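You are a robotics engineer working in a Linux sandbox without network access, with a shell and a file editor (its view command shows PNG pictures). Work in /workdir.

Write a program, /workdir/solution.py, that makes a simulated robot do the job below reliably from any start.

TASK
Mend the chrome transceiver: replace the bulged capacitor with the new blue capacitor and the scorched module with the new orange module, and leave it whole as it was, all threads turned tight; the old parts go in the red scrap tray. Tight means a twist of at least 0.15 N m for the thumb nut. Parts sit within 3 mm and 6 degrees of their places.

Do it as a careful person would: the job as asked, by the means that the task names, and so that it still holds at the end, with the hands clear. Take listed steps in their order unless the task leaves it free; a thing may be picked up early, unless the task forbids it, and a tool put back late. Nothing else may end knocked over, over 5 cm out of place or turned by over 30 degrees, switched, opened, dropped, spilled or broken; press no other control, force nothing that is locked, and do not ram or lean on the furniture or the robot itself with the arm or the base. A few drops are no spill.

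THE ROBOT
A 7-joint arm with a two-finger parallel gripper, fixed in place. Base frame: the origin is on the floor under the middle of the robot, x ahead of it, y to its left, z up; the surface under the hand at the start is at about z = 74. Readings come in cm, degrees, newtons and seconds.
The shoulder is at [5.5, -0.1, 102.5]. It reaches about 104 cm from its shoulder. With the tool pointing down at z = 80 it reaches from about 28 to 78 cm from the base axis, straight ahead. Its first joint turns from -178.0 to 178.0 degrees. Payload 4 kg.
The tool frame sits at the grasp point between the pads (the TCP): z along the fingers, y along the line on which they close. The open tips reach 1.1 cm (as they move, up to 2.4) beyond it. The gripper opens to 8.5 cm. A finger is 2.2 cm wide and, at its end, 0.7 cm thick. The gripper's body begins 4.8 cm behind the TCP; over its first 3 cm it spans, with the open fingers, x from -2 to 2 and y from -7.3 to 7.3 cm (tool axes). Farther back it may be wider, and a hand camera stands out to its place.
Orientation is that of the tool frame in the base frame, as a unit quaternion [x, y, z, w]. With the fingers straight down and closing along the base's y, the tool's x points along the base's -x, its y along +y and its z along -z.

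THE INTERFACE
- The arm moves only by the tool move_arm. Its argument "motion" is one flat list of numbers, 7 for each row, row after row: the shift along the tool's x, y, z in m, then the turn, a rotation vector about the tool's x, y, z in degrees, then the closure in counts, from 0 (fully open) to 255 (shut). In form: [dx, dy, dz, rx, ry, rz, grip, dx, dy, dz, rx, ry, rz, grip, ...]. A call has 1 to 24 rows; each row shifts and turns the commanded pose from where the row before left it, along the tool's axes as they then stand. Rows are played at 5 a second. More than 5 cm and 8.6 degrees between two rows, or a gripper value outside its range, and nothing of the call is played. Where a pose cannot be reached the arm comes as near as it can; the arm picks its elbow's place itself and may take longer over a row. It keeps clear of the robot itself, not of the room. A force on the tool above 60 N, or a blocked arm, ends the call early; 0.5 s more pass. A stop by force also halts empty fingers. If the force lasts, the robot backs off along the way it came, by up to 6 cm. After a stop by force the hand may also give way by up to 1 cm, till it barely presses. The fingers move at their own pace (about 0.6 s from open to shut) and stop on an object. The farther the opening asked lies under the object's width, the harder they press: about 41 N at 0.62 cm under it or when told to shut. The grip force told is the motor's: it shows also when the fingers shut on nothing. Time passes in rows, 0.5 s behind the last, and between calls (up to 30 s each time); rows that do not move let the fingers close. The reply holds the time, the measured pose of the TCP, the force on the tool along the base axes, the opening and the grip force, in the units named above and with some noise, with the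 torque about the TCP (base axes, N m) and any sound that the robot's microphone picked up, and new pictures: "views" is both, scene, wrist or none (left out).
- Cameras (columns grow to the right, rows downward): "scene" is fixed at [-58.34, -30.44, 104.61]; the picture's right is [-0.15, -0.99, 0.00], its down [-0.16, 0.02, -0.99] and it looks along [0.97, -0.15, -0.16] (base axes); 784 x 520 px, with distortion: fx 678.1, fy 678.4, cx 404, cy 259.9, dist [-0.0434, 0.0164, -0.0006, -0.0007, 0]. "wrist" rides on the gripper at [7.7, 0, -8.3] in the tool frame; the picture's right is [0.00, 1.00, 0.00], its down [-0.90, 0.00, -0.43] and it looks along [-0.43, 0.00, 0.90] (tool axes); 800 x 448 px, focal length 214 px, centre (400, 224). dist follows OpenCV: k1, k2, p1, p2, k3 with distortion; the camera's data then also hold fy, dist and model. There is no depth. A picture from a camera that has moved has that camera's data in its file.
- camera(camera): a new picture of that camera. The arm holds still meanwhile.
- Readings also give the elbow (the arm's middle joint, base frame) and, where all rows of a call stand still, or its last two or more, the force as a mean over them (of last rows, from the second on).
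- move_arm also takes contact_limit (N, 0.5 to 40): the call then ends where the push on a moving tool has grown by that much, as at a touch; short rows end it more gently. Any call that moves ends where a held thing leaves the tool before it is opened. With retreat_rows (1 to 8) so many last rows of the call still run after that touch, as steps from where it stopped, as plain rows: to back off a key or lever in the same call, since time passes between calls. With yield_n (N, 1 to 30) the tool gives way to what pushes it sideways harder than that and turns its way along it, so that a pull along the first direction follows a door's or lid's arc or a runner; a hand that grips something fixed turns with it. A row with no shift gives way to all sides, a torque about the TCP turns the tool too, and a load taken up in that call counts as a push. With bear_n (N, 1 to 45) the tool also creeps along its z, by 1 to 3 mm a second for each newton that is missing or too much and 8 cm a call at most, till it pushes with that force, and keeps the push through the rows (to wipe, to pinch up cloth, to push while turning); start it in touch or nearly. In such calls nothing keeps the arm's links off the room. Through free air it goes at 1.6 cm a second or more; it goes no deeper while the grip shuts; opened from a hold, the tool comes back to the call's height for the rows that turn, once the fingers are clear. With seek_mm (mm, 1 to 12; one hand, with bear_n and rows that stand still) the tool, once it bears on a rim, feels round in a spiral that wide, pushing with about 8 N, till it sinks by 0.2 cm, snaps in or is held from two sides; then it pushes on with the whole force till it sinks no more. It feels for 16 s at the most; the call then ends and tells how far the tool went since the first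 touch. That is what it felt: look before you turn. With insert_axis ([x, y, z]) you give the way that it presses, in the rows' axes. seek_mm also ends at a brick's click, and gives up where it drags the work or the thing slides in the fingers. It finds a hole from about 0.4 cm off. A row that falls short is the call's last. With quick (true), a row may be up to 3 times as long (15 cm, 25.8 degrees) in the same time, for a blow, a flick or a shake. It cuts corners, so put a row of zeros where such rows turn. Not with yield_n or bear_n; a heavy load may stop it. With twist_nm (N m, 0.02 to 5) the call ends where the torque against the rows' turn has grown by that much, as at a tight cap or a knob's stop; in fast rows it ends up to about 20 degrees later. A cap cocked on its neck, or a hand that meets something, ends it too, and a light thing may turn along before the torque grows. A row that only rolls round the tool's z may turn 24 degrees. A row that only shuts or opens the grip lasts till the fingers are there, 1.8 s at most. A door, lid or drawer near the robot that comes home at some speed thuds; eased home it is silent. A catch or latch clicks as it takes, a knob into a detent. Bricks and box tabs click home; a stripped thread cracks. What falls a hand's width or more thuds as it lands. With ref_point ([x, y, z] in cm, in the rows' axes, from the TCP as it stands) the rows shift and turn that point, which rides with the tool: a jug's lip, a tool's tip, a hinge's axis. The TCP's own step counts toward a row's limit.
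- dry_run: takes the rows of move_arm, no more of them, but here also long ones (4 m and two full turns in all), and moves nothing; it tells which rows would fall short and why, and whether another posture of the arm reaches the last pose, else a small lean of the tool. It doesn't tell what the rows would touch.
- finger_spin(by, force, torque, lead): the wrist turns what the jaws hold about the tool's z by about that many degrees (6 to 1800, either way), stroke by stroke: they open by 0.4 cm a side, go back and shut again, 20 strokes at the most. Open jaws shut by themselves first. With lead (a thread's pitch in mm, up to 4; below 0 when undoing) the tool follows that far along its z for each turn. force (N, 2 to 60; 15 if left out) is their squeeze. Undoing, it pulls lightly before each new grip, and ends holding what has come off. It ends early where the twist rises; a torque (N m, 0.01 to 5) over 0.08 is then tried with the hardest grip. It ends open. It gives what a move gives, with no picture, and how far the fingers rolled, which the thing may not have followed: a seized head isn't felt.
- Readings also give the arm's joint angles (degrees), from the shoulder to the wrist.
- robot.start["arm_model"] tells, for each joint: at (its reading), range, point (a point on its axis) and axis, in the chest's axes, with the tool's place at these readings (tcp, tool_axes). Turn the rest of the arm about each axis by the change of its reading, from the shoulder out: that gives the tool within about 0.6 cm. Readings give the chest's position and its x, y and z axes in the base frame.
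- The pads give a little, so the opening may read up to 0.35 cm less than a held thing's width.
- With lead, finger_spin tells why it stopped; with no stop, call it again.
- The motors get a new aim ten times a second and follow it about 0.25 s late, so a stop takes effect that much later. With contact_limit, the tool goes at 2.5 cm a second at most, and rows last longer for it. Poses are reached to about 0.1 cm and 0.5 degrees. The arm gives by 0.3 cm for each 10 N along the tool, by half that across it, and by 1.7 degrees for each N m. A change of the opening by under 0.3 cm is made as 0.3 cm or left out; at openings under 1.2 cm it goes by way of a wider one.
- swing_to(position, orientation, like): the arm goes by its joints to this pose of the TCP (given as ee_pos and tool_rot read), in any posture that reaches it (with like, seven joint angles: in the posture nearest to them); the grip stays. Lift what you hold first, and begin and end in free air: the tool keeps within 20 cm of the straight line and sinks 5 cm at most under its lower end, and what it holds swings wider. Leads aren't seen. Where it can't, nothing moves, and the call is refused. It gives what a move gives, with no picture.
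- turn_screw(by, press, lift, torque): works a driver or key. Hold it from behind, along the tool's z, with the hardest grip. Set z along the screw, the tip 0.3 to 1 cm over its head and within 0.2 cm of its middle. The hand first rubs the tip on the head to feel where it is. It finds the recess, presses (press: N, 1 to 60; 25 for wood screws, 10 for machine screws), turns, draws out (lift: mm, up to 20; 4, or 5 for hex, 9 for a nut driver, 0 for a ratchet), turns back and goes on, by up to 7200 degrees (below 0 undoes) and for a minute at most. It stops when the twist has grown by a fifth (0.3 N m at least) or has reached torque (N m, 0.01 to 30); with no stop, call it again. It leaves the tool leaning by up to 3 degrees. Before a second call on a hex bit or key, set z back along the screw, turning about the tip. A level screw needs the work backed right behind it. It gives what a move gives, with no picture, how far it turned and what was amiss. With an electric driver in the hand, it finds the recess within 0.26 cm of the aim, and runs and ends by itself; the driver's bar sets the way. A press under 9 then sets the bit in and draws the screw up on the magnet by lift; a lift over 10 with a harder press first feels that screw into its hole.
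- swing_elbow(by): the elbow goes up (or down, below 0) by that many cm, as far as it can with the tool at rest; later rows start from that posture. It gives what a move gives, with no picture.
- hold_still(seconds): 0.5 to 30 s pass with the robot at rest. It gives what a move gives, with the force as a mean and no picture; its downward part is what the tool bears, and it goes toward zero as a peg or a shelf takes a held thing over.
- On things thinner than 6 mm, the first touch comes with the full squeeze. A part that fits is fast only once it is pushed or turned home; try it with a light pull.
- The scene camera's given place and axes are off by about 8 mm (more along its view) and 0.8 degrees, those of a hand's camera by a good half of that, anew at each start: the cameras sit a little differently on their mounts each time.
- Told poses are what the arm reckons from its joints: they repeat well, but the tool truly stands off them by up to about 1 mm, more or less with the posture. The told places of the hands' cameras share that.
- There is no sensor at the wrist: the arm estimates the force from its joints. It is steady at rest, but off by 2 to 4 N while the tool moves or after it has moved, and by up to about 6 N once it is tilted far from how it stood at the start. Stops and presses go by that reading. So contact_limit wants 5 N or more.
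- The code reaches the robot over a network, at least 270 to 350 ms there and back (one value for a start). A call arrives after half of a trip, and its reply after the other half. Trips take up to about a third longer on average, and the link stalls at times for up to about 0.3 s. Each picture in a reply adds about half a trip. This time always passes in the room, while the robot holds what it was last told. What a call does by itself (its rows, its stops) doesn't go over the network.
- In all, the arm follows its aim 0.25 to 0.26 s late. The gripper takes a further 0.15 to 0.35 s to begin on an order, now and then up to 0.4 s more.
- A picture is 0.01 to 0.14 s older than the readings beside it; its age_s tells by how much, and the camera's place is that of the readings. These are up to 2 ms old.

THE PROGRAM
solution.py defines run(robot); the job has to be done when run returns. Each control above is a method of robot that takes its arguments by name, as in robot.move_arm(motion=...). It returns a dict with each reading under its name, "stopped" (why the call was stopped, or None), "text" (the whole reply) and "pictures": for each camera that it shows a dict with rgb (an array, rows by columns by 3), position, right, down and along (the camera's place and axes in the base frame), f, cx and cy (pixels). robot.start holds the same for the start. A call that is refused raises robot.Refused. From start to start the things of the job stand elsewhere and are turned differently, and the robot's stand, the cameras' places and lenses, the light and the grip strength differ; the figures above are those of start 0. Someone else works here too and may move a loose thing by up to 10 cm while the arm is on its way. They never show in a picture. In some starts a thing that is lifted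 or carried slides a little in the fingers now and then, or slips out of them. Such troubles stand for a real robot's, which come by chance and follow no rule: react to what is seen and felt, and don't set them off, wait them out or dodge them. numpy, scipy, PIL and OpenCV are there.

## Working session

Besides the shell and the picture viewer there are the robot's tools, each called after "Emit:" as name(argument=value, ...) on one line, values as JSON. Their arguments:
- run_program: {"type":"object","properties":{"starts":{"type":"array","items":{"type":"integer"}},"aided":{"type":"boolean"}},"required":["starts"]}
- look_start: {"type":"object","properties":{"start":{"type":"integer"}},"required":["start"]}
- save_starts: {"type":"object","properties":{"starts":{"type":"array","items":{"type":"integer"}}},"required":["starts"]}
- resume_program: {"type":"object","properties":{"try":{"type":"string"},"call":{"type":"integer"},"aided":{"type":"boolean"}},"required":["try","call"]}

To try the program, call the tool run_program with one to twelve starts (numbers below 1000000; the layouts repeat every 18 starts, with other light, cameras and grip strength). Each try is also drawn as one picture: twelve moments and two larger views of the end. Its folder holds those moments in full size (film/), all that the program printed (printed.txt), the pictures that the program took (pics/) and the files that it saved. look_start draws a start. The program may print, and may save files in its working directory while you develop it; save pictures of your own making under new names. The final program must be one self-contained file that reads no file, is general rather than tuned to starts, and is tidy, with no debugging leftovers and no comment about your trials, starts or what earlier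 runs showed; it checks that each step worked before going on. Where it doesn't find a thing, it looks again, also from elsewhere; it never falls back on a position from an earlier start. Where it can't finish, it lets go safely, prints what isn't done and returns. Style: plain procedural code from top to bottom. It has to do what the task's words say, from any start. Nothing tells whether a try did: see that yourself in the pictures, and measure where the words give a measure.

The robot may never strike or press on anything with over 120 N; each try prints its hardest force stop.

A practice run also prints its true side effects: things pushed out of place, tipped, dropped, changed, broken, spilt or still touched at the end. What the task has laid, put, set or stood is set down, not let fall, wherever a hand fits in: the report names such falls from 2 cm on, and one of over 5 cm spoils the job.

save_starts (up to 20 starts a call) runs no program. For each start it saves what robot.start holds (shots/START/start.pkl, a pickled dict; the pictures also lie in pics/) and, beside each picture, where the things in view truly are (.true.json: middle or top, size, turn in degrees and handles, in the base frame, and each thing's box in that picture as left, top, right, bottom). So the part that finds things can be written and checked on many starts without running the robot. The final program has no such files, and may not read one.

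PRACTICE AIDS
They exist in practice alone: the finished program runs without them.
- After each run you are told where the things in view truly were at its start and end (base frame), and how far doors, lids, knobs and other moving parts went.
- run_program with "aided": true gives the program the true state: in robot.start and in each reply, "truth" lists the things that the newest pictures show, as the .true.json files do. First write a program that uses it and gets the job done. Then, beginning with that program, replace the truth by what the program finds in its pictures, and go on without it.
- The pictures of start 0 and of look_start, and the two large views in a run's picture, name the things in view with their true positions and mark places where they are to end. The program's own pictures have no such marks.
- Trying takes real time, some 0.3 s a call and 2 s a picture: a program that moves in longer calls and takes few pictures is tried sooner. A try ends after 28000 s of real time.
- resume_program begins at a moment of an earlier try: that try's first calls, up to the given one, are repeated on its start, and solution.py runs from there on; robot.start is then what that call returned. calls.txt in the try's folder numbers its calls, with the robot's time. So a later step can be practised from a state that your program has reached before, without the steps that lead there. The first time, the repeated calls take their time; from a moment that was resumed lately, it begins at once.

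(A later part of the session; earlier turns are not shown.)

```bash
cd /workdir && cat src/c_see.py src/c_find.py
```

```text
# ---------------------------------------------------------------- pictures

def rectangle(length, width, *heights):
    return np.array([(x * length / 2, y * width / 2, z) for z in heights for x, y in ((-1, -1), (1, -1), (1, 1), (-1, 1))])


def circle(diameter, *heights):
    angles = np.radians(np.arange(0, 360, 15))
    return np.array([(diameter / 2 * np.cos(a), diameter / 2 * np.sin(a), z) for z in heights for a in angles])


# What a thing shows of itself: the tone of its pixels and its convex pieces. Of a chrome thing only
# the top counts, since its sides mirror the bench.
LOOKS = {
    "cover": ("thing", [rectangle(21.5, 16.4, 1.4)]),
    "chassis": ("green", [rectangle(20.4, 15.75, 6.0)]),
    "nut": ("grey", [circle(2.7, 1.0, 2.5)]),
    "speaker": ("grey", [rectangle(6.0, 4.4, 0.2, 1.5), rectangle(10.2, 2.2, 0.2)]),
    "can": ("grey", [rectangle(4.9, 4.1, 3.1)]),
    "new capacitor": ("grey", [circle(1.45, 2.4)]),
    "lying capacitor": ("blue", [circle(1.8, 0.3, 2.35)]),
    "old capacitor": ("dull", [circle(1.8, 0, 2.6)]),
    "new module": ("orange", [rectangle(3.0, 2.0, 0, 2.4)]),
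    "old module": ("dull", [rectangle(3.0, 2.0, 0, 2.4)]),
    "tray": ("red", [rectangle(*TRAY[:2], TRAY[2])]),
    "block": ("wood", [rectangle(*BLOCK[:2], 0, BLOCK[2])]),
}


def looks_of(name):
    return LOOKS["nut" if name in NUTS else name]


def view_of(reply):
    """The hand camera's picture in a reply, with what is needed to measure in it."""
    picture = reply["pictures"]["wrist"]
    told = np.eye(4)
    told[:3] = np.column_stack([picture[key] for key in ("right", "down", "along", "position")])
    return SimpleNamespace(rgb=picture["rgb"].astype(np.float32), told=told, focal=picture["f"], tones={},
                           middle=np.array([picture["cx"], picture["cy"]]) - 0.5, opening=reply["width"],
                           from_tool=inv(told) @ S.world @ tool())


def camera_of(view):
    return inv(S.world) @ view.told @ S.mount


def pixels_of(view, points, camera=None):
    local = carried(inv(camera_of(view) if camera is None else camera), points)
    return view.focal * local[..., :2] / np.maximum(local[..., 2:], 0.5) + view.middle


def sample(image, pixels):
    pixels = np.clip(pixels, -100, 2000).astype(np.float32)
    return cv2.remap(image, pixels[..., 0], pixels[..., 1], cv2.INTER_LINEAR)


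def ramp(value, low, high):
    return np.clip((value - low) / (high - low), 0, 1)


def balance_colours(view):
    """Set the gains that give the blue bench its standard tint, whatever the light."""
    colours = cv2.blur(view.rgb, (5, 5))[::4, ::4].reshape(-1, 3) + 6
    red, green, blue = colours.T
    blueness = (blue - red) / (blue + red)
    likely = (blueness > 0.08) & (blueness < 0.3) & (blue > 1.03 * green) & (green > 50)
    if likely.sum() > 200:
        bench = colours[likely & (abs(blueness - np.percentile(blueness[likely], 65)) < 0.015)]
        S.gains = (BENCH_TINT / np.median(bench / bench[:, 1:2], axis=0)).astype(np.float32)


def tone_of(view, tone):
    """For each pixel, from 0 to 1, how well it has the named tone."""
    if not view.tones:
        red, green, blue = ((cv2.GaussianBlur(view.rgb, (0, 0), 0.8) + 6) * S.gains).transpose(2, 0, 1)
        blueness, redness = (blue - red) / (blue + red), (red - green) / (red + green)
        yellowing = (green - blue) / np.maximum(red - blue, 10)
        tones = view.tones
        tones["green"] = ramp((green - np.maximum(red, blue)) / green, 0.03, 0.18)
        tones["bare"] = ramp(blueness, 0.15, 0.19) * ramp((blue - green) / blue, 0.06, 0.1)
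        tones["blue"] = ramp((blue - green) / blue, 0.27, 0.4)
        tones["thing"] = ramp(blueness, 0.18, 0.09)
        warm = ramp(blueness, -0.08, -0.18)
        tones["grey"] = tones["thing"] * (1 - warm) * (1 - tones["green"])
        tones["red"] = ramp(redness, 0.12, 0.25) * ramp(yellowing, 0.25, 0.12)
        tones["wood"] = warm * ramp(yellowing, 0.15, 0.3)
        orange = tones["wood"] * np.maximum(ramp(redness, 0.1, 0.16), ramp(yellowing, 0.57, 0.5))
        glare = ramp(np.minimum(red, blue) / np.average(blue, weights=tones["bare"] + 1e-6), 1.0, 1.2)
        tones["orange"] = np.maximum(orange, glare * cv2.dilate(orange, np.ones((25, 25))))
        tones["dull"] = 1 - np.maximum(tones["red"], tones["bare"])
    return view.tones[tone]


def fill_hull(mask, pixels, value=0):
    cv2.fillConvexPoly(mask, cv2.convexHull(np.clip(pixels, -3000, 3000).round().astype(np.int32)), value)


def clear_of(view, boxes=()):
    """Mask of the pixels that show neither the hand nor one of the boxes."""
    mask = np.ones(view.rgb.shape[:2], np.float32)
    points = hand_points(view.opening)
    fingers, knuckles = points[:, 2] > -2, (points[:, 2] < -1) & (points[:, 2] > -7.5)
    palm = knuckles & (points[:, 2] < -4.6)
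    for part in [part & (side * points[:, 1] > 0) for part in (fingers, knuckles) for side in (-1, 1)] + [palm]:
        fill_hull(mask, pixels_of(view, carried(view.from_tool, points[part]), S.mount))
    mask = cv2.erode(mask, np.ones((9, 9)), borderValue=0)
    for frame, length, width, height in boxes:
        fill_hull(mask, pixels_of(view, carried(frame, rectangle(length + 0.3, width + 0.3, 0, height))))
    return mask


def ground_grid(corner, cell, shape, z):
    columns, rows = np.meshgrid(np.arange(shape[1]), np.arange(shape[0]))
    return np.dstack([corner[0] + cell * columns, corner[1] + cell * rows, np.full(shape, z)])


def search(view, name, near, radius, yaws, boxes=()):
    """Slide and turn the thing's outline over the picture. Gives how well it fits at best, and where."""
    tone, pieces = looks_of(name)
    pieces = [carried(pose(*-near[:2, 3], 0) @ near, piece) for piece in pieces]
    extent = max(norm(piece[:, :2], axis=1).max() for piece in pieces)
    level = pieces[0][:, 2].max() * 0.75 + pieces[0][:, 2].min() * 0.25
    cell, border = max(extent / 36, 0.1), 0.7 + extent / 12
    half, reach = int((extent + border) / cell) + 1, int(radius / cell)
    size = 2 * (half + reach) + 1
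    corner = near[:2, 3] - cell * (half + reach)
    pixels = pixels_of(view, ground_grid(corner, cell, (size, size), level))
    seen = sample(clear_of(view, boxes), pixels)
    shown = sample(tone_of(view, tone), pixels) * seen
    if S.bench is not None:
        over_bench = np.zeros_like(shown)
        fill_hull(over_bench, (S.bench - corner) / cell, 1)
        shown *= over_bench
    best = -1.0, near
    for yaw in yaws:
        inside = np.zeros((2 * half + 1, 2 * half + 1), np.uint8)
        for piece in pieces:
            fill_hull(inside, carried(pose(yaw=yaw), piece)[:, :2] / cell + half, 1)
        around = (cv2.distanceTransform(1 - inside, cv2.DIST_L2, 3) * cell < border) & (inside == 0)
        fit = 0
        for region, sign in ((inside, 1), (around, -1)):
            weights = (region / region.sum()).astype(np.float32)
            share = cv2.matchTemplate(seen, weights, cv2.TM_CCORR)
            unseen = np.maximum(0.6 - share, 0)
            fit = fit + sign * (cv2.matchTemplate(shown, weights, cv2.TM_CCORR) + unseen * (sign < 0)) / (share + unseen)
        _, top, _, (column, row) = cv2.minMaxLoc(fit)
        if top > best[0]:
            spot = near[:2, 3] + cell * (np.array([column, row]) - reach)
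            best = top, pose(*spot, 0, yaw) @ pose(*-near[:2, 3], 0) @ near
    return best


def outline_of(view, pieces, frame):
    """Points on the thing's outline as the view shows it, in the thing's frame, and the way out at each."""
    flat = [pixels_of(view, carried(frame, piece)).astype(np.float32) for piece in pieces]
    points, normals = [], []
    for index, piece in enumerate(pieces):
        corners = cv2.convexHull(flat[index], returnPoints=False).ravel()
        for first, second in zip(corners, np.roll(corners, -1)):
            side = flat[index][second] - flat[index][first]
            count = int(np.clip(norm(side) / 3, 1, 60))
            for share in (np.arange(count) + 0.5) / count:
                points.append(piece[first] + share * (piece[second] - piece[first]))
                normals.append(np.array([side[1], -side[0]]) / max(norm(side), 1e-6))
    points, normals = np.array(points), np.array(normals)
    outside = pixels_of(view, carried(frame, points)) + normals
    free = [all(cv2.pointPolygonTest(cv2.convexHull(piece), tuple(map(float, spot)), False) < 0 for piece in flat)
            for spot in outside]
    return points[free], normals[free]


def edges_of(view, pieces, tone, frame, reach, mask):
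    """Where the picture has the outline's points, up to reach pixels off. Also gives how many are in view."""
    points, normals = outline_of(view, pieces, frame)
    pixels = pixels_of(view, carried(frame, points))
    steps = np.arange(-reach - 3, reach + 3.1, 0.5)
    lines = pixels[:, None] + steps[:, None] * normals[:, None]
    colours = sum(sample(view.rgb, lines + side * normals[:, None, ::-1] * (1, -1)) for side in (-1, 0, 1)) / 3
    if tone == "green":
        colours = colours @ [[-1], [2], [-1]]
    slope = norm(colours[:, 8:-4] - colours[:, 4:-8], axis=2)
    in_view = sample(mask, lines)
    in_view = np.minimum(in_view[:, :-12], in_view[:, 12:]) > 0.9
    if tone:
        tones = sample(tone_of(view, tone), lines)
        change = np.maximum(tones[:, :-12] - tones[:, 12:], 0) * in_view
    else:
        change = in_view * 1.0
    rows, at = np.arange(len(points)), np.argmax((np.sqrt(slope) * change)[:, 1:-1], axis=1) + 1
    for _ in range(3):
        at = np.clip(at + np.sign(slope[rows, at + 1] - slope[rows, at - 1]).astype(int)
                     * (np.maximum(slope[rows, at + 1], slope[rows, at - 1]) > slope[rows, at]), 1, slope.shape[1] - 2)
    before, peak, after = (slope[rows, at + k] for k in (-1, 0, 1))
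    found = (change[rows, at] > 0.3) & (peak > 5) & (peak >= np.maximum(before, after))
    offsets = steps[at + 6] + 0.25 * (after - before) / np.maximum(2 * peak - before - after, 1e-6)
    edges = (pixels + offsets[:, None] * normals)[found]
    return points[found], edges, normals[found], in_view[:, in_view.shape[1] // 2].sum()


def twist(values):
    result = pose(*values[:3])
    result[:3, :3] = Rotation.from_rotvec(values[3:], degrees=True).as_matrix()
    return result


def fit_outline(views, name, frame, reaches=(5, 3, 2), boxes=(), rise_by=0.0, calibrate=False):
    """Fit a thing's outline to the edges in the views. Gives its pose and the share of the outline that agrees.

    The thing slides and turns on its level, and its height may be off by rise_by. With calibrate,
    the camera's true seat on the hand is worked out at the same time.
    """
    tone, pieces = looks_of(name)
    masks = [clear_of(view, boxes) for view in views]
    start, mount = frame, S.mount
    spread = np.array([5, 5, rise_by, 0, 0, 30] + calibrate * [0.5, 0.5, 0.5, 0.5, 0.5, 0.5])

    def placed(values):
        values = values * spread
        about = pose(*start[:3, 3])
        return about @ twist(values[:6]) @ inv(about) @ start, mount @ twist(values[6:]) if calibrate else mount

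    def misses(values):
        thing, seat = placed(values)
        return np.concatenate([((pixels_of(view, carried(thing, points), inv(S.world) @ view.told @ seat) - edges)
                                * normals).sum(axis=1) for view, (points, edges, normals, _) in zip(views, matches)])

    values = np.zeros(len(spread))
    for reach in reaches:
        matches = [edges_of(view, pieces, tone, frame, reach, mask) for view, mask in zip(views, masks)]
        for _ in range(4):
            miss = misses(values)
            slopes = np.column_stack([(misses(values + 1e-3 * unit) - miss) / 1e-3 for unit in np.eye(len(values))])
            weighted = slopes.T / (1 + (miss / (0.25 * reach)) ** 2) / 4
            values = values - np.linalg.solve(weighted @ slopes + np.eye(len(values)), weighted @ miss + values)
        frame, S.mount = placed(values)
    return frame, (abs(misses(values)) < 1.2).sum() / max(sum(match[3] for match in matches), 8)


# ---------------------------------------------------------------- finding things

def snap():
    return view_of(rest(views="wrist"))


def look(x, y, height, yaw=90):
    """Bring the camera over a spot of the bench, or as near as the arm gets, and take a picture."""
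    spot = np.clip([x, y], *LOOKOUT)
    inward = carried(inv(S.world), S.shoulder)[:2] - spot
    for back in (0, 2, -2, 4, -4, 7, -7, 10, -10, 15, -15, 20, 25):
        for tilt in (6, 14):
            camera = hand_pose(*(spot + back * inward / norm(inward)), BENCH + height, yaw, tilt)
            goal = camera @ pose(-7.7, 0, 8.3)
            if posture(goal) is not None:
                travel(at_height(goal, max(goal[2, 3], CRUISE)))
                return snap()
    raise Mishap("a place was out of reach")


def look_round():
    """Views from over the place where the hand is, then from either side of it."""
    x, y = S.aim[:2, 3] - S.shoulder[:2]
    for aside in (0, 25, -25):
        heading = np.degrees(np.arctan2(y, x)) + aside
        for turn in (0, 60, -60):
            reach = np.clip(np.hypot(x, y), 40, 48)
            travel(pose(*S.shoulder[:2], 0, heading) @ hand_pose(reach, 0, BENCH + 32, turn))
            yield snap()


def find_transceiver():
    """Lay the work frame on the transceiver, and learn from its cover how the camera sits on the hand."""
    S.world, S.mount = np.eye(4), np.eye(4)
    S.aim = tool()
    for view in chain([snap()], look_round()):
        balance_colours(view)
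        score, frame = search(view, "cover", pose(*camera_of(view)[:2, 3], BENCH + 4.8), 50, range(0, 180, 5))
        if score > 0.65:
            break
    else:
        raise Stuck("the transceiver is nowhere to be seen")
    for _ in range(2):
        frame = S.world @ frame
        away = frame[:2, 1] @ (frame[:2, 3] - S.shoulder[:2]) > 0
        S.world = at_height(frame, 0) @ pose(yaw=0 if away else 180)
        S.aim = tool()
        view = look(0, 0, 30)
        balance_colours(view)
        score, frame = search(view, "cover", pose(z=BENCH + 4.8), 14, range(-30, 31, 2))
    views = [view, look(0, -1, 32, 20), look(0, -1, 32, 160), look(14, -2, 27), look(-14, -2, 27)]
    frame, share = fit_outline(views, "cover", frame, (12, 8, 4, 2, 2), calibrate=True)
    if score < 0.55 or share < 0.45:
        raise Mishap("the transceiver could not be made out")
    S.chassis = at_height(frame, BENCH)


def find_chassis():
    """Measure where the transceiver stands now, by its cover or by its open rim."""
    kind, level = ("cover", 4.8) if "cover" in S.seated else ("chassis", 0.0)
    for aside, height in ((0, 28), (0, 28), (6, 36), (-6, 36), (0, 28)):
        view = look(S.chassis[0, 3] + aside, S.chassis[1, 3], height)
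        score, frame = search(view, kind, raised(S.chassis, level), 13, range(-30, 31, 2))
        if score > 0.4:
            frame, share = fit_outline([view], kind, frame, (8, 4, 2))
            moved = gap_between(frame, S.chassis)
            S.chassis = at_height(frame, BENCH)
            if share > 0.45 and moved < 2:
                return view
    raise Mishap("the transceiver could not be made out")


def middle_of(name, frame):
    return carried(frame, np.array([0, 0, (TRAY if name == "tray" else PARTS[name].size)[2] / 2]))


def hiding(name):
    """The known things that could be taken for the named one."""
    boxes = [(S.chassis, *CHASSIS), (S.chassis @ pose(0, -KNOBS), *CHASSIS[:2], 4.5)]
    if "cover" in S.seated:
        boxes.append((S.chassis, CHASSIS[0] - 1, 3.0, 9.2))
    for other, frame in S.place.items():
        if other not in (name, "tray"):
            boxes += boxes_of(other, frame)
    return boxes


def sight(view, name, spot, radius):
    """The best match of a loose thing within radius of a spot: (score, kind of looks, pose)."""
    level = BENCH + TRAY_FLOOR * name.startswith("old")
    ways = [(name, pose(*spot, level), [0] if name != "tray" and is_round(name) else range(0, 180, 5))]
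    if name == "new capacitor":
        ways.append(("lying capacitor", pose(*spot, level + 0.9, 0, 90) @ pose(z=-1.2), range(0, 180, 10)))
    matches = [(*search(view, kind, frame, radius, yaws, hiding(name)), kind) for kind, frame, yaws in ways]
    score, frame, kind = max(matches, key=lambda match: match[0] + 0.25 * (match[2] != name))
    return score, kind, frame


def head_first(name, frame):
    """Turn a lying capacitor's pose so that its z runs to the head, the end that is not blue."""
    middle, votes = middle_of(name, frame), 0.0
    yaw = yaw_of(frame) % 180
    for side in (1, -1):
        view = look(*(middle + side * 15 * frame[:3, 2])[:2], 24, (yaw + 90) % 180)
        end = middle + side * 1.1 * frame[:3, 2]
        face = pixels_of(view, end + np.concatenate([circle(d, 0) for d in (0.3, 0.7, 1.1)]) @ frame[:3, :3].T)[None]
        towards = camera_of(view)[:3, 3] - end
        weight = max(side * frame[:3, 2] @ towards / norm(towards), 0) * sample(clear_of(view, hiding(name)), face).mean()
        votes += side * weight * (0.5 - sample(tone_of(view, "blue"), face).mean())
    return frame if votes > 0 else pose(*middle, 180) @ pose(*-middle) @ frame


def measure(name, spot):
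    """Take two close views of a thing near a spot. Gives its pose, or None where it is not there."""
    height = 30 if name == "cover" else 24
    first = look(spot[0] - 5, spot[1], height)
    score, kind, frame = sight(first, name, spot, 12)
    if score < 0.4:
        return None
    spot = middle_of(name, frame)[:2]
    second = look(spot[0] + 5, spot[1], height)
    if norm(camera_of(first)[:2, 3] - spot) > 8:
        first = look(spot[0] - 5, spot[1], height)
    score, kind, frame = max((sight(view, name, spot, 2) for view in (first, second)), key=lambda match: match[0])
    views, boxes = [first, second], hiding(name)
    lifted, share = fit_outline(views, kind, frame, (7, 4, 2), boxes, rise_by=2)
    if lifted[2, 3] - frame[2, 3] < 0.3:
        lifted, share = fit_outline(views, kind, at_height(lifted, frame[2, 3]), (3, 2), boxes)
    return lifted if score > 0.5 and share > 0.5 else None


def guesses(name):
    """Spots where a thing may be: where it was last, then what wide views of the bench suggest."""
    if name in S.place:
        spot = middle_of(name, S.place[name])[:2]
        yield spot
        yield spot - (0, 6)
    for x, y in SURVEY_SPOTS:
        score, _, frame = sight(look(x, y, 36), name, (x, y), 24)
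        if score > 0.35:
            yield middle_of(name, frame)[:2]


def locate(name):
    """Find a loose thing afresh."""
    for spot in guesses(name):
        frame = measure(name, spot)
        if frame is None:
            continue
        if lean_of(frame) > 45:
            frame = head_first(name, frame)
        elif name in S.place and abs(wrapped(yaw_of(frame) - yaw_of(S.place[name]))) > 90:
            frame = frame @ pose(yaw=180)
        S.place[name] = frame
        return
    raise Mishap(f"the {name} is nowhere to be seen")


def map_bench(views):
    """Map the bare bench top, and take its outline: nothing is looked for beyond that."""
    grid = ground_grid(MAP_CORNER, MAP_CELL, MAP_SHAPE, BENCH)
    bare = np.zeros(MAP_SHAPE, np.uint8)
    for view in views:
        bare |= sample(tone_of(view, "bare") * clear_of(view, hiding("tray")), pixels_of(view, grid)) > 0.5
    S.bare = cv2.medianBlur(bare, 3)
    wide = cv2.morphologyEx(S.bare, cv2.MORPH_OPEN, np.ones((11, 11)), borderValue=0)
    points = grid[cv2.erode(wide, np.ones((3, 3))) > 0][:, :2]
    S.bench = cv2.convexHull(np.vstack([points, points * (1, 0) + (0, BEHIND + 5)]).astype(np.float32))[:, 0]


def survey():
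    """Map the bench, and find the tray, the new parts and the wooden blocks on it."""
    views = [look(x, y, 36) for x, y in SURVEY_SPOTS]
    map_bench(views)
    for name in ("tray", "new module", "new capacitor"):
        score, _, frame = max((sight(view, name, spot, 24) for view, spot in zip(views, SURVEY_SPOTS)),
                              key=lambda match: match[0])
        if score > 0.45:
            S.place[name] = frame
            for box, length, width, _ in boxes_of(name, frame):
                corners = carried(box, rectangle(length + 1.5, width + 1.5, 0))
                fill_hull(S.bare, (corners[:, :2] - MAP_CORNER) / MAP_CELL, 1)
    S.fixtures = []
    for view, spot in zip(views, SURVEY_SPOTS):
        for _ in range(2):
            boxes = hiding("block") + S.fixtures
            score, frame = search(view, "block", pose(*spot, BENCH), 22, range(0, 180, 6), boxes)
            if score > 0.6:
                S.fixtures.append((fit_outline(views, "block", frame, boxes=boxes)[0], *BLOCK))
    locate("tray")
    locate("new module")
```

```bash
cd /workdir && cat src/d_plan.py src/e_job.py
```

```text
# ---------------------------------------------------------------- room for the hand and the parts

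def hand_points(opening):
    """Points on the outside of the hand, in the tool frame."""
    half = opening / 2
    tip = np.interp(opening, [3, 4, 6, FULL_OPENING], [2.4, 2.26, 1.9, 1.1])
    slabs = [(-1.1, 1.1, (half, half + 0.7), tip), (-1.9, 1.9, (half + 1, half + 2, half + 3), -2.2),
             (-1.9, 1.9, (half + 4,), -4.5), (-2, 2, (6.9,), -7), (-2, 2, (0, 2, 4.3), -4.8)]
    slabs += [(-1.1, 1.1, (half, half + 1.35), z) for z in (tip - 0.5, 0.5, -0.6, -1.7)]
    slabs += [(-5.4, 0, (0, 1.6), z) for z in (-8.3, -12)] + [(6, 9.6, (0, 1.4), z) for z in (-8, -11.6)]
    slabs += [(-3.7, 3.7, (0, 3), z) for z in (-10, -14, -19, -24)] + [(0, 8, (0, 4.5), -13.7)]
    return np.array([(x, side * y, z) for back, front, ys, z in slabs
                     for x in np.linspace(back, front, 3) for y in ys for side in (-1, 1)])


def boxes_of(name, frame):
    """A loose thing as upright boxes: (pose, length, width, height)."""
    if name == "tray":
        length, width, height = TRAY
        return ([(frame @ pose(side * (length - 0.6) / 2), 0.6, width, height) for side in (-1, 1)]
                + [(frame @ pose(0, side * (width - 0.6) / 2), length, 0.6, height) for side in (-1, 1)])
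    length, width, height = PARTS[name].size
    if lean_of(frame) > 45:
        middle = carried(frame, np.array([0, 0, height / 2]))
        return [(pose(middle[0], middle[1], middle[2] - length / 2, yaw_of(frame)), height, width, length)]
    return [(frame, length, width, height)] + ([(frame, *HANDLE)] if name == "cover" else [])


def obstacles(leave_out=None):
    length, width, height = CHASSIS if "cover" in S.seated else OPEN_CHASSIS
    boxes = [(S.chassis, length, width, height), (S.chassis @ pose(0, -KNOBS), length - 3, width, height - 1.5),
             (S.chassis, length - 1, 3.0, 9.2 if "cover" in S.seated else 7.4), *S.fixtures]
    for name, frame in S.place.items():
        if name != leave_out:
            boxes += boxes_of(name, frame)
    return boxes


def clearance(points, boxes):
    """The least distance from the points to the boxes, each taken as standing on the bench."""
    least = np.inf
    for frame, length, width, height in boxes:
        local = carried(inv(frame), points)
        out = np.column_stack([abs(local[:, 0]) - length / 2, abs(local[:, 1]) - width / 2, local[:, 2] - height])
        least = min(least, (norm(np.maximum(out, 0), axis=1) + np.minimum(out.max(axis=1), 0)).min())
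    return least


def hand_room(goal, opening, boxes):
    """How much room the hand has at goal; below zero it would touch something or can't get there."""
    if posture(goal) is None or posture(at_height(goal, CRUISE)) is None:
        return -9.0
    points = carried(goal, hand_points(opening))
    behind = BEHIND - points[:, 1].max()
    return min(clearance(points, boxes), behind, 5 * (points[:, 2].min() - BENCH))


def grasps_of(name, frame):
    """Ways to take a part: (tool pose, width between the pads, cost). Cost 0 is fit for putting it in."""
    part = PARTS[name]
    if lean_of(frame) > 45:
        foot, head = frame[:3, 3], np.degrees(np.arctan2(frame[1, 2], frame[0, 2]))
        ways = [(0, -tilt, 0.3 + abs(tilt - 38) / 100) for tilt in (28, 35, 42)] + [(180, 45, 0.45)]
        ways += [(turn, tilt, 0.9 + abs(tilt) / 200) for turn in (0, 180) for tilt in (0, -20, 20)]
        for turn, tilt, cost in ways:
            along = 0.35 + 2.2 * np.cos(np.radians(tilt)) if cost < 0.9 else part.size[2] / 2 + 1.1
            for under in (0.65, 0.4):
                corner = pose(*foot, head) @ hand_pose(along, 0, -under, turn, tilt)
                side = -np.sign(tilt) if tilt else 1.0
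                if cost >= 0.9:
                    corner = pose(*foot, head) @ hand_pose(part.size[2] / 2, 0, -under, turn, tilt) @ pose(side * 1.1)
                yield corner @ pose(-side * 1.1, 0, -2.4), part.pinch, cost + (0.65 - under) / 2
        for turn in (90, -90):
            for under in (0.5, 0.2, -0.1, -0.3):
                yield pose(*foot, head) @ hand_pose(part.size[2] / 2, 0, 2.4 - under, turn), part.size[2] - 0.1, 1.4 - under / 2
        return
    turns = range(0, 360, 15 if is_round(name) else 90 if name.endswith(("module", "can")) else 180)
    offsets = [(0, 0)] if is_round(name) else [(0, 0), (0.8, 0), (-0.8, 0), (0, 0.5), (0.8, 0.5), (-0.8, 0.5)]
    for turn in turns:
        crosswise = not is_round(name) and turn % 180 == 90
        for tilt in (0, -12, 12, -24, 24, -36, 36):
            for aside, higher in offsets:
                goal = frame @ pose(yaw=turn) @ hand_pose(aside, 0, part.hold - 1.4 + higher, 0, tilt) @ pose(z=-1.4)
                cost = abs(tilt) / 150 + (abs(aside) + higher) / 8 + 0.01 * crosswise
                yield goal, part.size[0] if crosswise else part.pinch, cost and cost + 0.4


def best_grasp(name):
    boxes, best = obstacles(name), None
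    for goal, width, cost in grasps_of(name, S.place[name]):
        for play_room in (1.2, 0.6):
            room = hand_room(goal, width + play_room, boxes)
            if room > -0.1:
                merit = min(room, 0.8) + 0.1 * play_room - cost - abs(posture(goal)[6]) / 2000
                if best is None or merit > best[0]:
                    best = merit, goal, width, width + play_room, cost == 0
    if best is None:
        raise Mishap(f"the hand has no room to take the {name}")
    return best[1:]


def room_map(leave_out):
    """For each cell of the bench map, how far it is from the nearest thing that is not bare bench."""
    free = S.bare.astype(np.uint8)
    things = obstacles(leave_out) + S.kept_free
    if "tray" in S.place:
        things.append((S.place["tray"], *TRAY))
    for frame, length, width, _ in things:
        corners = carried(frame, rectangle(length, width, 0))
        cv2.fillConvexPoly(free, np.round((corners[:, :2] - MAP_CORNER) / MAP_CELL).astype(np.int32), 0)
    return cv2.distanceTransform(np.pad(free, 1), cv2.DIST_L2, 5)[1:-1, 1:-1] * MAP_CELL


def free_spot(name, grasp, opening, lying=False):
    """Where to set a part down that sits in the hand as grasp tells, with room to take it again."""
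    length, width, height = PARTS[name].size
    rooms, boxes = room_map(name), obstacles(name)
    rows, columns = np.nonzero(rooms[::2, ::2] > width / 2 + 0.5)
    spots = MAP_CORNER + 2 * MAP_CELL * np.column_stack([columns, rows])
    edge = np.array([(x * length / 2, y * width / 2, 0) for x in np.linspace(-1, 1, 7) for y in np.linspace(-1, 1, 7)])
    options = []
    for yaw in range(0, 360, 30 if is_round(name) else 90):
        cells = np.round((spots[:, None] + carried(pose(yaw=yaw), edge)[:, :2] - MAP_CORNER) / MAP_CELL).astype(int)
        cells = np.clip(cells, 0, np.array(rooms.shape[::-1]) - 1)
        room = rooms[cells[..., 1], cells[..., 0]].min(axis=1)
        turn = norm(turn_between(S.aim, pose(yaw=yaw, tilt=90 * lying) @ inv(grasp)))
        merit = np.minimum(room, 3.0) - 0.05 * norm(spots - S.chassis[:2, 3], axis=1) - turn / 150
        options += [(merit[index], *spots[index], yaw) for index in np.nonzero(room > 1.0)[0]]
    for _, x, y, yaw in sorted(options, reverse=True):
        frame = pose(x, y, BENCH + lying * length / 2, yaw, 90 * lying)
        if hand_room(frame @ inv(grasp), opening, boxes) < 1.0:
            continue
        if any(cost <= 0.45 * lying and hand_room(goal, pinch + 1.2, boxes) > 1.0
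               for goal, pinch, cost in grasps_of(name, frame)):
            return frame
    raise Stuck(f"there is no free place for the {name}")


# ---------------------------------------------------------------- taking and putting parts

def approach(goal, opening, drop=3.5):
    """Bring the open fingers down round a part."""
    open_to(opening)
    travel(at_height(goal, CRUISE))
    move(raised(goal, drop))
    if lower(goal, 0.0, step=0.4) > 0.25:
        raise Mishap("the fingers came down on something")


def grip(name, frame, width):
    """Shut the fingers on the part that stands at frame."""
    found = shut()
    if abs(found - width) > 0.35:
        open_to(max(found, width) + 0.8)
        raise Mishap(f"the fingers did not get the {name}")
    if is_round(name) and lean_of(frame) < 45:
        frame = pose(*frame[:3, 3], yaw_of(tool()) + 180)
    S.held, S.held_width, S.grasp = name, found, inv(tool()) @ frame
    S.place.pop(name, None)
    S.seated.discard(name)


def let_go(play_room=1.0):
    open_to(S.held_width + play_room)
    rise()


def seat_grasp(name):
    return seat_of(name) @ hand_pose(0, 0, PARTS[name].hold, 0)


def take_out(name):
    """Lift a part from its seat in the transceiver."""
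    find_chassis()
    part = PARTS[name]
    approach(seat_grasp(name), part.pinch + 1.0)
    grip(name, seat_of(name), part.pinch)
    move(raised(S.aim, part.lead_in + 0.6), step=0.3)
    rise()


def take_up(name):
    """Pick a part from the bench. Tells whether it now sits in the hand as it must for putting it in."""
    locate(name)
    goal, width, opening, straight = best_grasp(name)
    frame = S.place[name]
    approach(goal, opening)
    grip(name, frame, width)
    rise()
    return straight


def set_down(name, frame, slack=1.2):
    """Stand the held part at frame, feeling for what is under it."""
    travel(at_height(frame @ inv(S.grasp), CRUISE))
    see_in_hand(name)
    goal = frame @ inv(S.grasp)
    move(raised(goal, slack + 0.3))
    if lower(raised(goal, -0.8), 0.8 + slack) > 0.8 + slack:
        rise()
        raise Mishap(f"something is in the way of the {name}")
    S.place[name] = frame
    let_go()


def park(name):
    """Set the held part down on a free piece of the bench, upright if the grip allows it."""
    lying = lean_of(S.grasp) > 68
    set_down(name, free_spot(name, S.grasp, S.held_width + 1.0, lying))


def scrap(name):
    """Lay the held part into the tray, beside what is there."""
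    locate("tray")
    boxes, best = obstacles(), None
    for x in np.arange(-3.5, 3.6, 1.0):
        for y in (-1.5, 0, 1.5):
            for yaw in range(0, 360, 30):
                for tilt in (0, 12, -12, 24, -24):
                    frame = S.place["tray"] @ pose(x, y, TRAY_FLOOR + abs(tilt) / 45, yaw, tilt)
                    goal = frame @ inv(S.grasp)
                    body = carried(frame, rectangle(*PARTS[name].size[:2], 0.3))
                    room = min(hand_room(goal, S.held_width + 0.8, boxes), clearance(body, boxes))
                    merit = min(room, 1.2) - abs(tilt) / 40 + 0.05 * abs(x) - norm(turn_between(S.aim, goal)) / 600
                    if room > 0.2 and (best is None or merit > best[0]):
                        best = merit, frame
    if best is None:
        raise Mishap("the tray is out of reach")
    set_down(name, best[1])
    S.scrapped.add(name)


def over_seat(name):
    """The tool pose that puts the held part into its seat, the way round that suits the arm."""
    for turn in (0, 180):
        goal = seat_of(name) @ pose(yaw=turn) @ inv(S.grasp)
        if posture(goal) is not None:
            return goal
    raise Mishap(f"the seat of the {name} is out of reach")


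def insert(name, depth):
    """Lower the held part into its seat till it is less than depth over it."""
    part = PARTS[name]
    travel(at_height(over_seat(name), CRUISE))
    see_in_hand(name)
    goal = over_seat(name)
    for shift in ((0, 0), (0.15, 0), (-0.15, 0), (0, 0.15), (0, -0.15)):
        aim = goal @ pose(*shift)
        move(raised(aim, part.lead_in + 0.6))
        left = lower(raised(aim, -0.6), 0.6 + depth) - 0.6
        if left < -0.5:
            rise()
            raise Mishap(f"the seat of the {name} is not where it was")
        if left < depth:
            return
        move(raised(S.aim, 0.6))
    rise()
    raise Mishap(f"the {name} does not go in")


def put_back(name):
    insert(name, 0.3)
    S.seated.add(name)
    let_go()


def plug_in(name):
    """Push a new part into its socket till it snaps home."""
    insert(name, 0.9)
    goal = S.aim
    for options in ({}, {"seek_mm": 4}):
        reply = play([[0] * 6] * 10, bear_n=22, **options)
        S.aim = tool()
        if "snap" in reply["text"]:
            S.seated.add(name)
            let_go(0.8)
            return
    rise()
    raise Mishap(f"the {name} does not snap in")


def spin(name, **options):
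    reply = S.robot.finger_spin(force=20, **options)
    S.reply = reply
    S.aim = tool()
    S.grip = int(round(254 * (1 - reply["width"] / FULL_OPENING)))
    return reply["text"]


def unscrew(name):
    part = PARTS[name]
    for round_ in range(6):
        find_chassis()
        approach(raised(seat_grasp(name), min(0.2 * round_, 0.4)), part.pinch + 1.3)
        text = spin(name, by=-900, torque=1.0, lead=-1.0)
        if "come off" in text:
            frame = at_height(seat_of(name), S.aim[2, 3] - part.hold)
            grip(name, frame, part.pinch)
            rise()
            return
        rise()
    raise Stuck(f"the {name} does not come off")


def start_nut(name):
    insert(name, 0.85)
    S.seated.add(name)
    let_go(1.3)


def tighten(name):
    part = PARTS[name]
    for round_ in range(8):
        find_chassis()
        approach(raised(seat_grasp(name), max(0.4 - 0.2 * round_, 0)), part.pinch + 1.3)
        text = spin(name, by=900, torque=0.25, lead=1.0)
        rise()
        if "rose to the torque" in text:
            return
    raise Stuck(f"the {name} does not get tight")


# ---------------------------------------------------------------- the job

def persist(step, *arguments):
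    """Do a step, and begin it afresh after a mishap."""
    for _ in range(6):
        try:
            return step(*arguments)
        except Mishap as mishap:
            print(f"{mishap}: trying again")
            rise()
    raise Stuck(f"could not {step.__name__.replace('_', ' ')} {' '.join(arguments)}")


def fetch(name):
    """Get a part from the bench into the hand, by way of a free place where it is hard to take."""
    if S.held == name:
        park(name)
    for _ in range(4):
        if name in S.place and not name.startswith("old"):
            find_chassis()
        if take_up(name):
            return
        park(name)
    raise Mishap(f"the {name} cannot be taken straight")


def stand_up(name):
    for _ in range(4):
        if S.held != name:
            locate(name)
            if lean_of(S.place[name]) < 45:
                return
            take_up(name)
        park(name)
    raise Mishap(f"the {name} does not stand")


def lay_aside(name):
    if name in S.seated:
        unscrew(name) if name in NUTS else take_out(name)
    if S.held == name:
        park(name)
    locate(name)


def discard(name):
    if name in S.seated:
        take_out(name)
    elif S.held != name:
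        take_up(name)
    scrap(name)


def install(name):
    fetch(name)
    if name in NUTS:
        start_nut(name)
    elif name.startswith("new"):
        plug_in(name)
    else:
        put_back(name)


def mend():
    persist(find_transceiver)
    persist(survey)
    cover_grasp = inv(seat_grasp("cover")) @ seat_of("cover")
    S.kept_free = [(free_spot("cover", cover_grasp, 2.4), *PARTS["cover"].size)]
    persist(stand_up, "new capacitor")
    for name in NUTS:
        persist(lay_aside, name)
    S.kept_free = []
    for name in ("cover", "speaker", "can"):
        persist(lay_aside, name)
    for kind in ("capacitor", "module"):
        persist(discard, "old " + kind)
        persist(install, "new " + kind)
    for name in ("can", "speaker", "cover"):
        persist(install, name)
    for name in NUTS:
        persist(install, name)
        persist(tighten, name)
    find_chassis()


def run(robot):
    S.robot, S.reply = robot, robot.start
    S.world, S.chassis, S.mount, S.gains = np.eye(4), None, np.eye(4), np.ones(3, np.float32)
    S.shoulder = np.array(robot.start["chest position"]) + robot.start["arm_model"]["point"][1]
    S.aim, S.grip, S.held = tool(), 0, None
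    S.bench = None
    S.place, S.fixtures, S.kept_free, S.scrapped = {}, [], [], set()
    S.seated = {name for name in PARTS if not name.startswith("new")}
    try:
        mend()
    except (Stuck, Mishap) as trouble:
        print("Not finished:", trouble)
    rise(CRUISE + 5)
```

```bash
cd /workdir && cat src/y_dev.py src/z_tail.py exp.py b0.py ev.py seg.sh vt.py
```

```text
# ---- dev: truth logging and stand-ins
import pickle, time
TN={'right nut':'thumb nut','left nut':'thumb nut','cover':'chrome cover','speaker':'loudspeaker','can':'screening can','old capacitor':'bulged capacitor','new capacitor':'blue capacitor','old module':'scorched module','new module':'orange module','tray':'red scrap tray','chassis':'transceiver chassis'}
LOG=open('log.txt','w',buffering=1)
def log(*a): print(*a,file=LOG)
def show(F): return '%.2f %.2f %.2f yaw %.1f'%(*F[:3,3],yaw_of(F))
TRUTH=[None]; SHOTS=[]; TAG=['']
def truth_of(name,near):
    c=[(norm(carried(inv(S.world),np.array(t['centre']))-near),t) for t in TRUTH[0] or [] if t['name']==TN[name] and 'centre' in t]
    if not c: return None,None
    t=min(c,key=lambda a:a[0])[1]
    return carried(inv(S.world),np.array(t['centre'])),t
def versus(name,F):
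    m=carried(F,np.array([0,-0.71,3.7])) if name=='chassis' else carried(F,np.array([0,0,2.2])) if name=='cover' else middle_of(name,F)
    c,t=truth_of(name,m)
    if c is None: return 'no truth'
    return 'err %.2f %.2f %.2f dyaw %.1f tilt %s/%.0f'%(*(m-c),(yaw_of(S.world@F)-t['yaw']+45)%90-45,t['tilt'],lean_of(F))
_snap=snap
def snap():
    v=_snap(); TRUTH[0]=S.reply.get('truth')
    import inspect
    tag='/'.join([f.function for f in inspect.stack()[1:6] if f.function not in('g','look','persist','<genexpr>','<listcomp>')][:3])
    SHOTS.append(dict(tag=tag,name=TAG[0],tool=tool(),world=S.world,truth=TRUTH[0],width=S.reply['width'],time=S.reply['time_s'],call=S.robot.n,pic={k:v for k,v in S.reply['pictures']['wrist'].items() if k!='rgb'},
        state={k:(dict(x) if isinstance(x,dict) else set(x) if isinstance(x,set) else x) for k,x in vars(S).items() if k not in('robot','reply','bare')}))
    pickle.dump(SHOTS,open('shots.pkl','wb'))
    if hasattr(S,'bare'): np.save('bare.npy',S.bare)
    return v
_sight,_search,_fit=sight,search,fit_outline
def search(view,name,*a,**k):
    r=_search(view,name,*a,**k); log('      search',name,'%.2f'%r[0],show(r[1])); return r
def fit_outline(views,name,*a,**k):
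    r=_fit(views,name,*a,**k); log('      fit',name,'%.2f'%r[1],show(r[0])); return r
_locate,_fc=locate,find_chassis
def locate(name):
    TAG[0]=name; old=S.place.get(name); _locate(name); F=S.place[name]
    log('   locate',name,show(F),'moved %.1f'%(-1 if old is None else norm(middle_of(name,F)-middle_of(name,old))),versus(name,F))
def find_chassis():
    old=S.chassis; v=_fc(); log('   chassis',show(S.chassis),'moved %.2f'%gap_between(old,S.chassis),versus('chassis',S.chassis)); return v
def hand_log(name,when):
    TAG[0]=name; snap(); F=tool()@S.grasp
    m=carried(F,np.array([0,0,2.2])) if name=='cover' else middle_of(name,F); c,t=truth_of(name,m)
    if c is None: log('   inhand',when,name,'not seen'); return np.zeros(3)
    d=tool()[:3,:3].T@(c-m); log('   inhand',when,name,np.round(d,2),'tilt %s/%.0f'%(t['tilt'],lean_of(F)),'dyaw %.1f'%((yaw_of(S.world@F)-t['yaw']+45)%90-45),'w',S.reply['width']); return d
def see_in_hand(name):
    d=hand_log(name,'hover')
    if norm(d)>0.25: S.grasp=pose(*d)@S.grasp
_travel=travel
def travel(goal):
    if S.held and S.lifted!=id(S.grasp): rise(); hand_log(S.held,'lifted'); S.lifted=id(S.grasp)
    _travel(goal)
S.lifted=None

# ---- dev logging
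import traceback
class Spy:
    def __init__(s,r): s.r=r; s.n=0; s.start=r.start; s.Refused=r.Refused
    def __getattr__(s,k):
        f=getattr(s.r,k)
        def g(**kw):
            r=f(**kw); s.n+=1
            ex=[l[:160] for l in r['text'].split('\n') if not l.startswith(('chest','elbow','joint','tool_rot','time','ee_pos','contact_f','wrist_t','width','grasp','mean','stopped in row','stops so','truth','picture'))]
            if 'ee_pos' in r:
                T=pose(*r['ee_pos']); T[:3,:3]=Rotation.from_quat(r['tool_rot']).as_matrix(); T=inv(S.world)@T
                o={a:b for a,b in kw.items() if a not in('motion','position','orientation','like')}
                log('%4d %6.1f %-5s %6.2f %6.2f %6.2f y%4.0f l%3.0f w%.2f F%s'%(s.n,r['time_s'],k[:5],*T[:3,3],np.degrees(np.arctan2(T[1,0],T[0,0])),lean_of(T),r['width'],np.round(S.world[:3,:3].T@r['contact_force']).astype(int)),'q3=%d'%r['joint angles'][2],o or '','STOP' if r['stopped'] else '',*ex)
            return r
        return g
def _wrap(n):
    f=globals()[n]
    def g(*a,**k):
        log('>>',n,*[x for x in a if isinstance(x,str)]); t=time.process_time()
        try: return f(*a,**k)
        except (Mishap,Stuck) as e: log('!!',n,e); raise
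        finally:
            if time.process_time()-t>3 and n in('free_spot','best_grasp'): log('   cpu',n,round(time.process_time()-t,1))
    g.__name__=n; globals()[n]=g
for _n in 'take_out take_up park scrap insert plug_in unscrew tighten stand_up free_spot'.split(): _wrap(_n)
_run=run
def run(robot):
    t=time.time()
    try: _run(Spy(robot))
    except Exception: log(traceback.format_exc()); print(traceback.format_exc()[-600:])
    print('sim',S.reply['time_s'],'real',round(time.time()-t),'cpu',round(time.process_time()))
# exp.py run call body.py : dev build + restored state + body
import sys,pickle,subprocess,numpy as np,base64,zlib
from ds import *
r,call,body=sys.argv[1],int(sys.argv[2]),sys.argv[3]
s=[s for s in shots(r) if s['call']==call][0]
st=dict(s['state']); st['bare']=np.load(f'runs/{r}/bare.npy')
subprocess.run(['./build.sh'])
open('solution.py','a').write(f'''

import base64,zlib
STATE=pickle.loads(zlib.decompress(base64.b64decode({base64.b64encode(zlib.compress(pickle.dumps(st)))!r})))
{open(body).read()}
def _run(robot):
    for k,x in STATE.items(): setattr(S,k,x)
    S.robot,S.reply=robot,robot.start; S.lifted=id(S.grasp)
    body()
''')
def true_seat(name):
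    snap(); c,t=truth_of('chassis',np.zeros(3))
    if c is None:
        c,t=truth_of('cover',np.zeros(3)); return inv(S.world)@pose(*t['centre'][:2],74,t['yaw'])@pose(*PARTS[name].seat)
    return inv(S.world)@pose(*t['centre'][:2],74,t['yaw'])@pose(0,0.66)@pose(*PARTS[name].seat)
def report(name,seat):
    snap(); c,t=truth_of(name,seat[:3,3]); k,_=truth_of('cover' if 'cover' in S.seated else 'chassis',np.zeros(3))
    return '%s t%d ch%s'%(np.round(c-seat[:3,3]-(0,0,PARTS[name].size[2]/2),2),t['tilt'],np.round(k[:2],1) if k is not None else '')
def brief(r):
    return ' '.join(l.replace('the tool went since the first touch','went').replace('; the commanded pose is now the measured one','')[:60] for l in r['text'].split('\n') if any(k in l for k in('heard','went','stopp')))
def profile(name,offs,top):
    seat=true_seat(name); c,t=truth_of(name,seat[:3,3]); off=tool()[:3,3]-c
    home=S.aim.copy(); home[:3,3]=seat[:3,3]+(0,0,PARTS[name].size[2]/2)+off; out=[]
    for d in offs:
        g=pose(*d)@home; move(raised(g,top)); lower(raised(g,-0.3),9)
        out.append('%.2f,%.2f:%.2f'%tuple((tool()-home)[:3,3])); move(raised(g,top))
    print(*out); return home,seat
OFFS=[(x,0) for x in (-0.5,-0.35,-0.25,-0.15,0,0.15,0.25,0.35,0.5)]+[(0,y) for y in (-0.4,-0.25,-0.15,0.15,0.25,0.4)]
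def push(name,home,seat,d,top,**o):
    g=pose(*d)@home; move(raised(g,top)); lower(raised(g,-0.3),9); a=report(name,seat)
    t0=S.reply['time_s']; r=play([[0]*6]*10,**o); S.aim=tool()
    print(o,a,'%.0fs'%(r['time_s']-t0),brief(r),np.round(S.world[:3,:3].T@r['contact_force']),report(name,seat)); return 'snap' in r['text']
def seeks(name,offs,top,mm):
    seat=true_seat(name); hover=S.aim.copy()
    for d in offs:
        seat=true_seat(name); c,t=truth_of(name,seat[:3,3]); off=tool()[:3,3]-c
        home=hover.copy(); home[:3,3]=seat[:3,3]+(0,0,PARTS[name].size[2]/2)+off
        g=pose(*d)@home; move(raised(g,top)); lower(raised(g,-0.3),9); a='%.2f,%.2f:%.2f'%tuple((tool()-home)[:3,3])
        t0=S.reply['time_s']; r=play([[0]*6]*3,bear_n=9,seek_mm=mm); S.aim=tool()
        print(a,'%.0fs'%(r['time_s']-t0),'%.2f,%.2f:%.2f'%tuple((tool()-home)[:3,3]),'snap' in r['text'],'sank' in r['text'],report(name,seat))
        if 'snap' in r['text']: return
        move(raised(S.aim,2),step=0.3); move(raised(S.aim,6)); _travel(hover)
SO=[(0.25,0),(0,0.2),(-0.2,-0.2),(0.1,0.05),(0,-0.3),(-0.25,0.1),(0.2,0.2),(0,-0.05),(0.15,-0.25),(-0.1,0)]
import sys,re,numpy as np
for r in sys.argv[1:]:
    print('==',r); t=''
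    for l in open(f'runs/{r}/log.txt'):
        m=re.match(r' *(\d+) +([\d.]+) ',l)
        if m: t=m.group(1)
        if 'inhand' in l:
            m=re.search(r'\[(.*)\] tilt (\d+)/(\d+) dyaw (\S+)',l)
            if not m: print(t,l.strip()); continue
            d=np.array(m.group(1).split(),float)
            if np.abs(d).max()>0.22 or abs(int(m.group(2))-int(m.group(3)))>3 or (abs(float(m.group(4)))>2.5 and not('nut' in l or 'capac' in l)): print(t,l.strip())
        elif l.startswith('!!') and not any(k in l for k in('stand_up',)): print(t,l.strip())
        elif l.startswith(('   locate','   chassis')):
            m=re.search(r'moved (\S+) err (\S+) (\S+) (\S+)',l)
            if not m or float(m.group(1))>0.6 or max(abs(float(x)) for x in m.groups()[1:])>0.22: print(t,l.strip())
        elif 'leant' in l or 'thud' in l: print(l.strip()[:200])
seg () 
{ 
    awk -v a=$2 -v b=$3 '/^ *[0-9]+ +[0-9.]+ /{n=$1} n>=a&&n<=b' runs/$1/log.txt | grep -v "^      " | sed "s/ q3=[-0-9]*//; s/{'views': 'wrist'}/pic/; s/contact_limit/cl/" | cut -c1-${4:-170}
}
# offline vision test support
import json,time,pickle
from ds import *
exec(''.join(open('/workdir/src/'+f).read() for f in ['a_head.py','b_arm.py','c_see.py','d_plan.py']))
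S.bench=None
np.set_printoptions(suppress=True,precision=2,linewidth=200)
TN={'right nut':'thumb nut','left nut':'thumb nut','cover':'chrome cover','speaker':'loudspeaker','can':'screening can','old capacitor':'bulged capacitor','new capacitor':'blue capacitor','old module':'scorched module','new module':'orange module','tray':'red scrap tray','chassis':'transceiver chassis'}
def mkview(s):
    pic=dict(s['pic']); pic['rgb']=cv2.imread(s['file'])[:,:,::-1]
    T=s['world']@s['tool']; S.reply=dict(ee_pos=T[:3,3],tool_rot=Rotation.from_matrix(T[:3,:3]).as_quat(),width=s['width'],pictures={'wrist':pic})
    return view_of(S.reply)
def truth_of(truth,name,near=None):
    c=[]
    for t in truth or []:
        if t['name']==TN[name] and 'centre' in t:
            F=pose(*t['centre'],t['yaw']+(90 if name=='speaker' else 0))@pose(z=-t['size'][2]/2)
            if name=='chassis': F=F@pose(0,0.71)
            F=inv(S.world)@F
            if near is not None and abs(wrapped(yaw_of(F)-yaw_of(near)))>90: F=F@pose(yaw=180)
            c.append((0 if near is None else norm(F[:3,3]-near[:3,3]),F,t))
    return min(c,key=lambda a:a[0])[1:] if c else (None,None)
def show(F): return '%.2f %.2f %.2f yaw %.2f'%(*F[:3,3],yaw_of(F))
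def err(F,G): return '%5.2f %5.2f %5.2f y%5.2f'%(*(F-G)[:3,3],(yaw_of(F)-yaw_of(G)+90)%180-90)
def draw(view,name,frame,half=None,scale=3,pieces=None,tone='own',reach=2,boxes=()):
    t,p=looks_of(name); p=pieces or p
    pts,nr=outline_of(view,p,frame); px=pixels_of(view,carried(frame,pts))
    m=clear_of(view,boxes); _,ed,_,_=edges_of(view,p,t if tone=='own' else tone,frame,reach,m)
    c=((px.min(0)+px.max(0))/2).astype(int); h=half or int((px.max(0)-px.min(0)).max()/2+12)
    im=(255*(view.rgb/255)**0.7*(0.75+0.25*m[...,None])).astype(np.uint8)[:,:,::-1]
    im=np.pad(im,((600,600),(600,600),(0,0)))[600+c[1]-h:600+c[1]+h,600+c[0]-h:600+c[0]+h]
    k=scale*64/h; im=cv2.resize(im,(scale*128,scale*128),interpolation=cv2.INTER_CUBIC)
    for q,col in ((px,(0,255,255)),(ed,(0,0,255))):
        for u in q: cv2.circle(im,tuple(np.round((u-c+h+0.5)*k-0.5).astype(int)),1,col,-1)
    return im
def grid(ims,cols,f='v/a.png'):
    ims=list(ims)
    while len(ims)%cols: ims.append(np.zeros_like(ims[0]))
    cv2.imwrite(f,np.vstack([np.hstack(ims[i:i+cols]) for i in range(0,len(ims),cols)]))
def calib(L,verbose=True):
    S.world=L[0]['world']; S.mount=np.eye(4); S.gains=np.ones(3,np.float32)
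    V=[mkview(s) for s in L if s['tag'] in('high','calib','survey')]
    balance_colours(V[0]); t0=time.process_time()
    sc,F=search(V[0],'cover',pose(1,1,78.8),8,range(-12,13,3))
    F,q=fit_outline(V,'cover',F,(12,8,4,2,2),calibrate=True)
    if verbose: print(L[0]['run'],'gains',S.gains,'score %.2f q %.2f'%(sc,q),show(F),'mount',S.mount[:3,3],Rotation.from_matrix(S.mount[:3,:3]).as_rotvec(degrees=True),'%.1fs'%(time.process_time()-t0))
    return V,F
exec(open('/workdir/src/c_find.py').read())
def load(s):
    for k,x in s['state'].items(): setattr(S,k,x)
    S.world=s['world']; return mkview(s)
def tonepic(v,tone,box,scale=3):
    x0,y0,x1,y1=box
    a=(255*np.clip(v.rgb*S.gains/255,0,1)**0.8).astype(np.uint8)[y0:y1,x0:x1,::-1]; t=np.repeat((255*tone_of(v,tone))[y0:y1,x0:x1,None],3,2).astype(np.uint8)
    return [cv2.resize(i,None,fx=scale,fy=scale,interpolation=cv2.INTER_CUBIC) for i in (a,t)]
```

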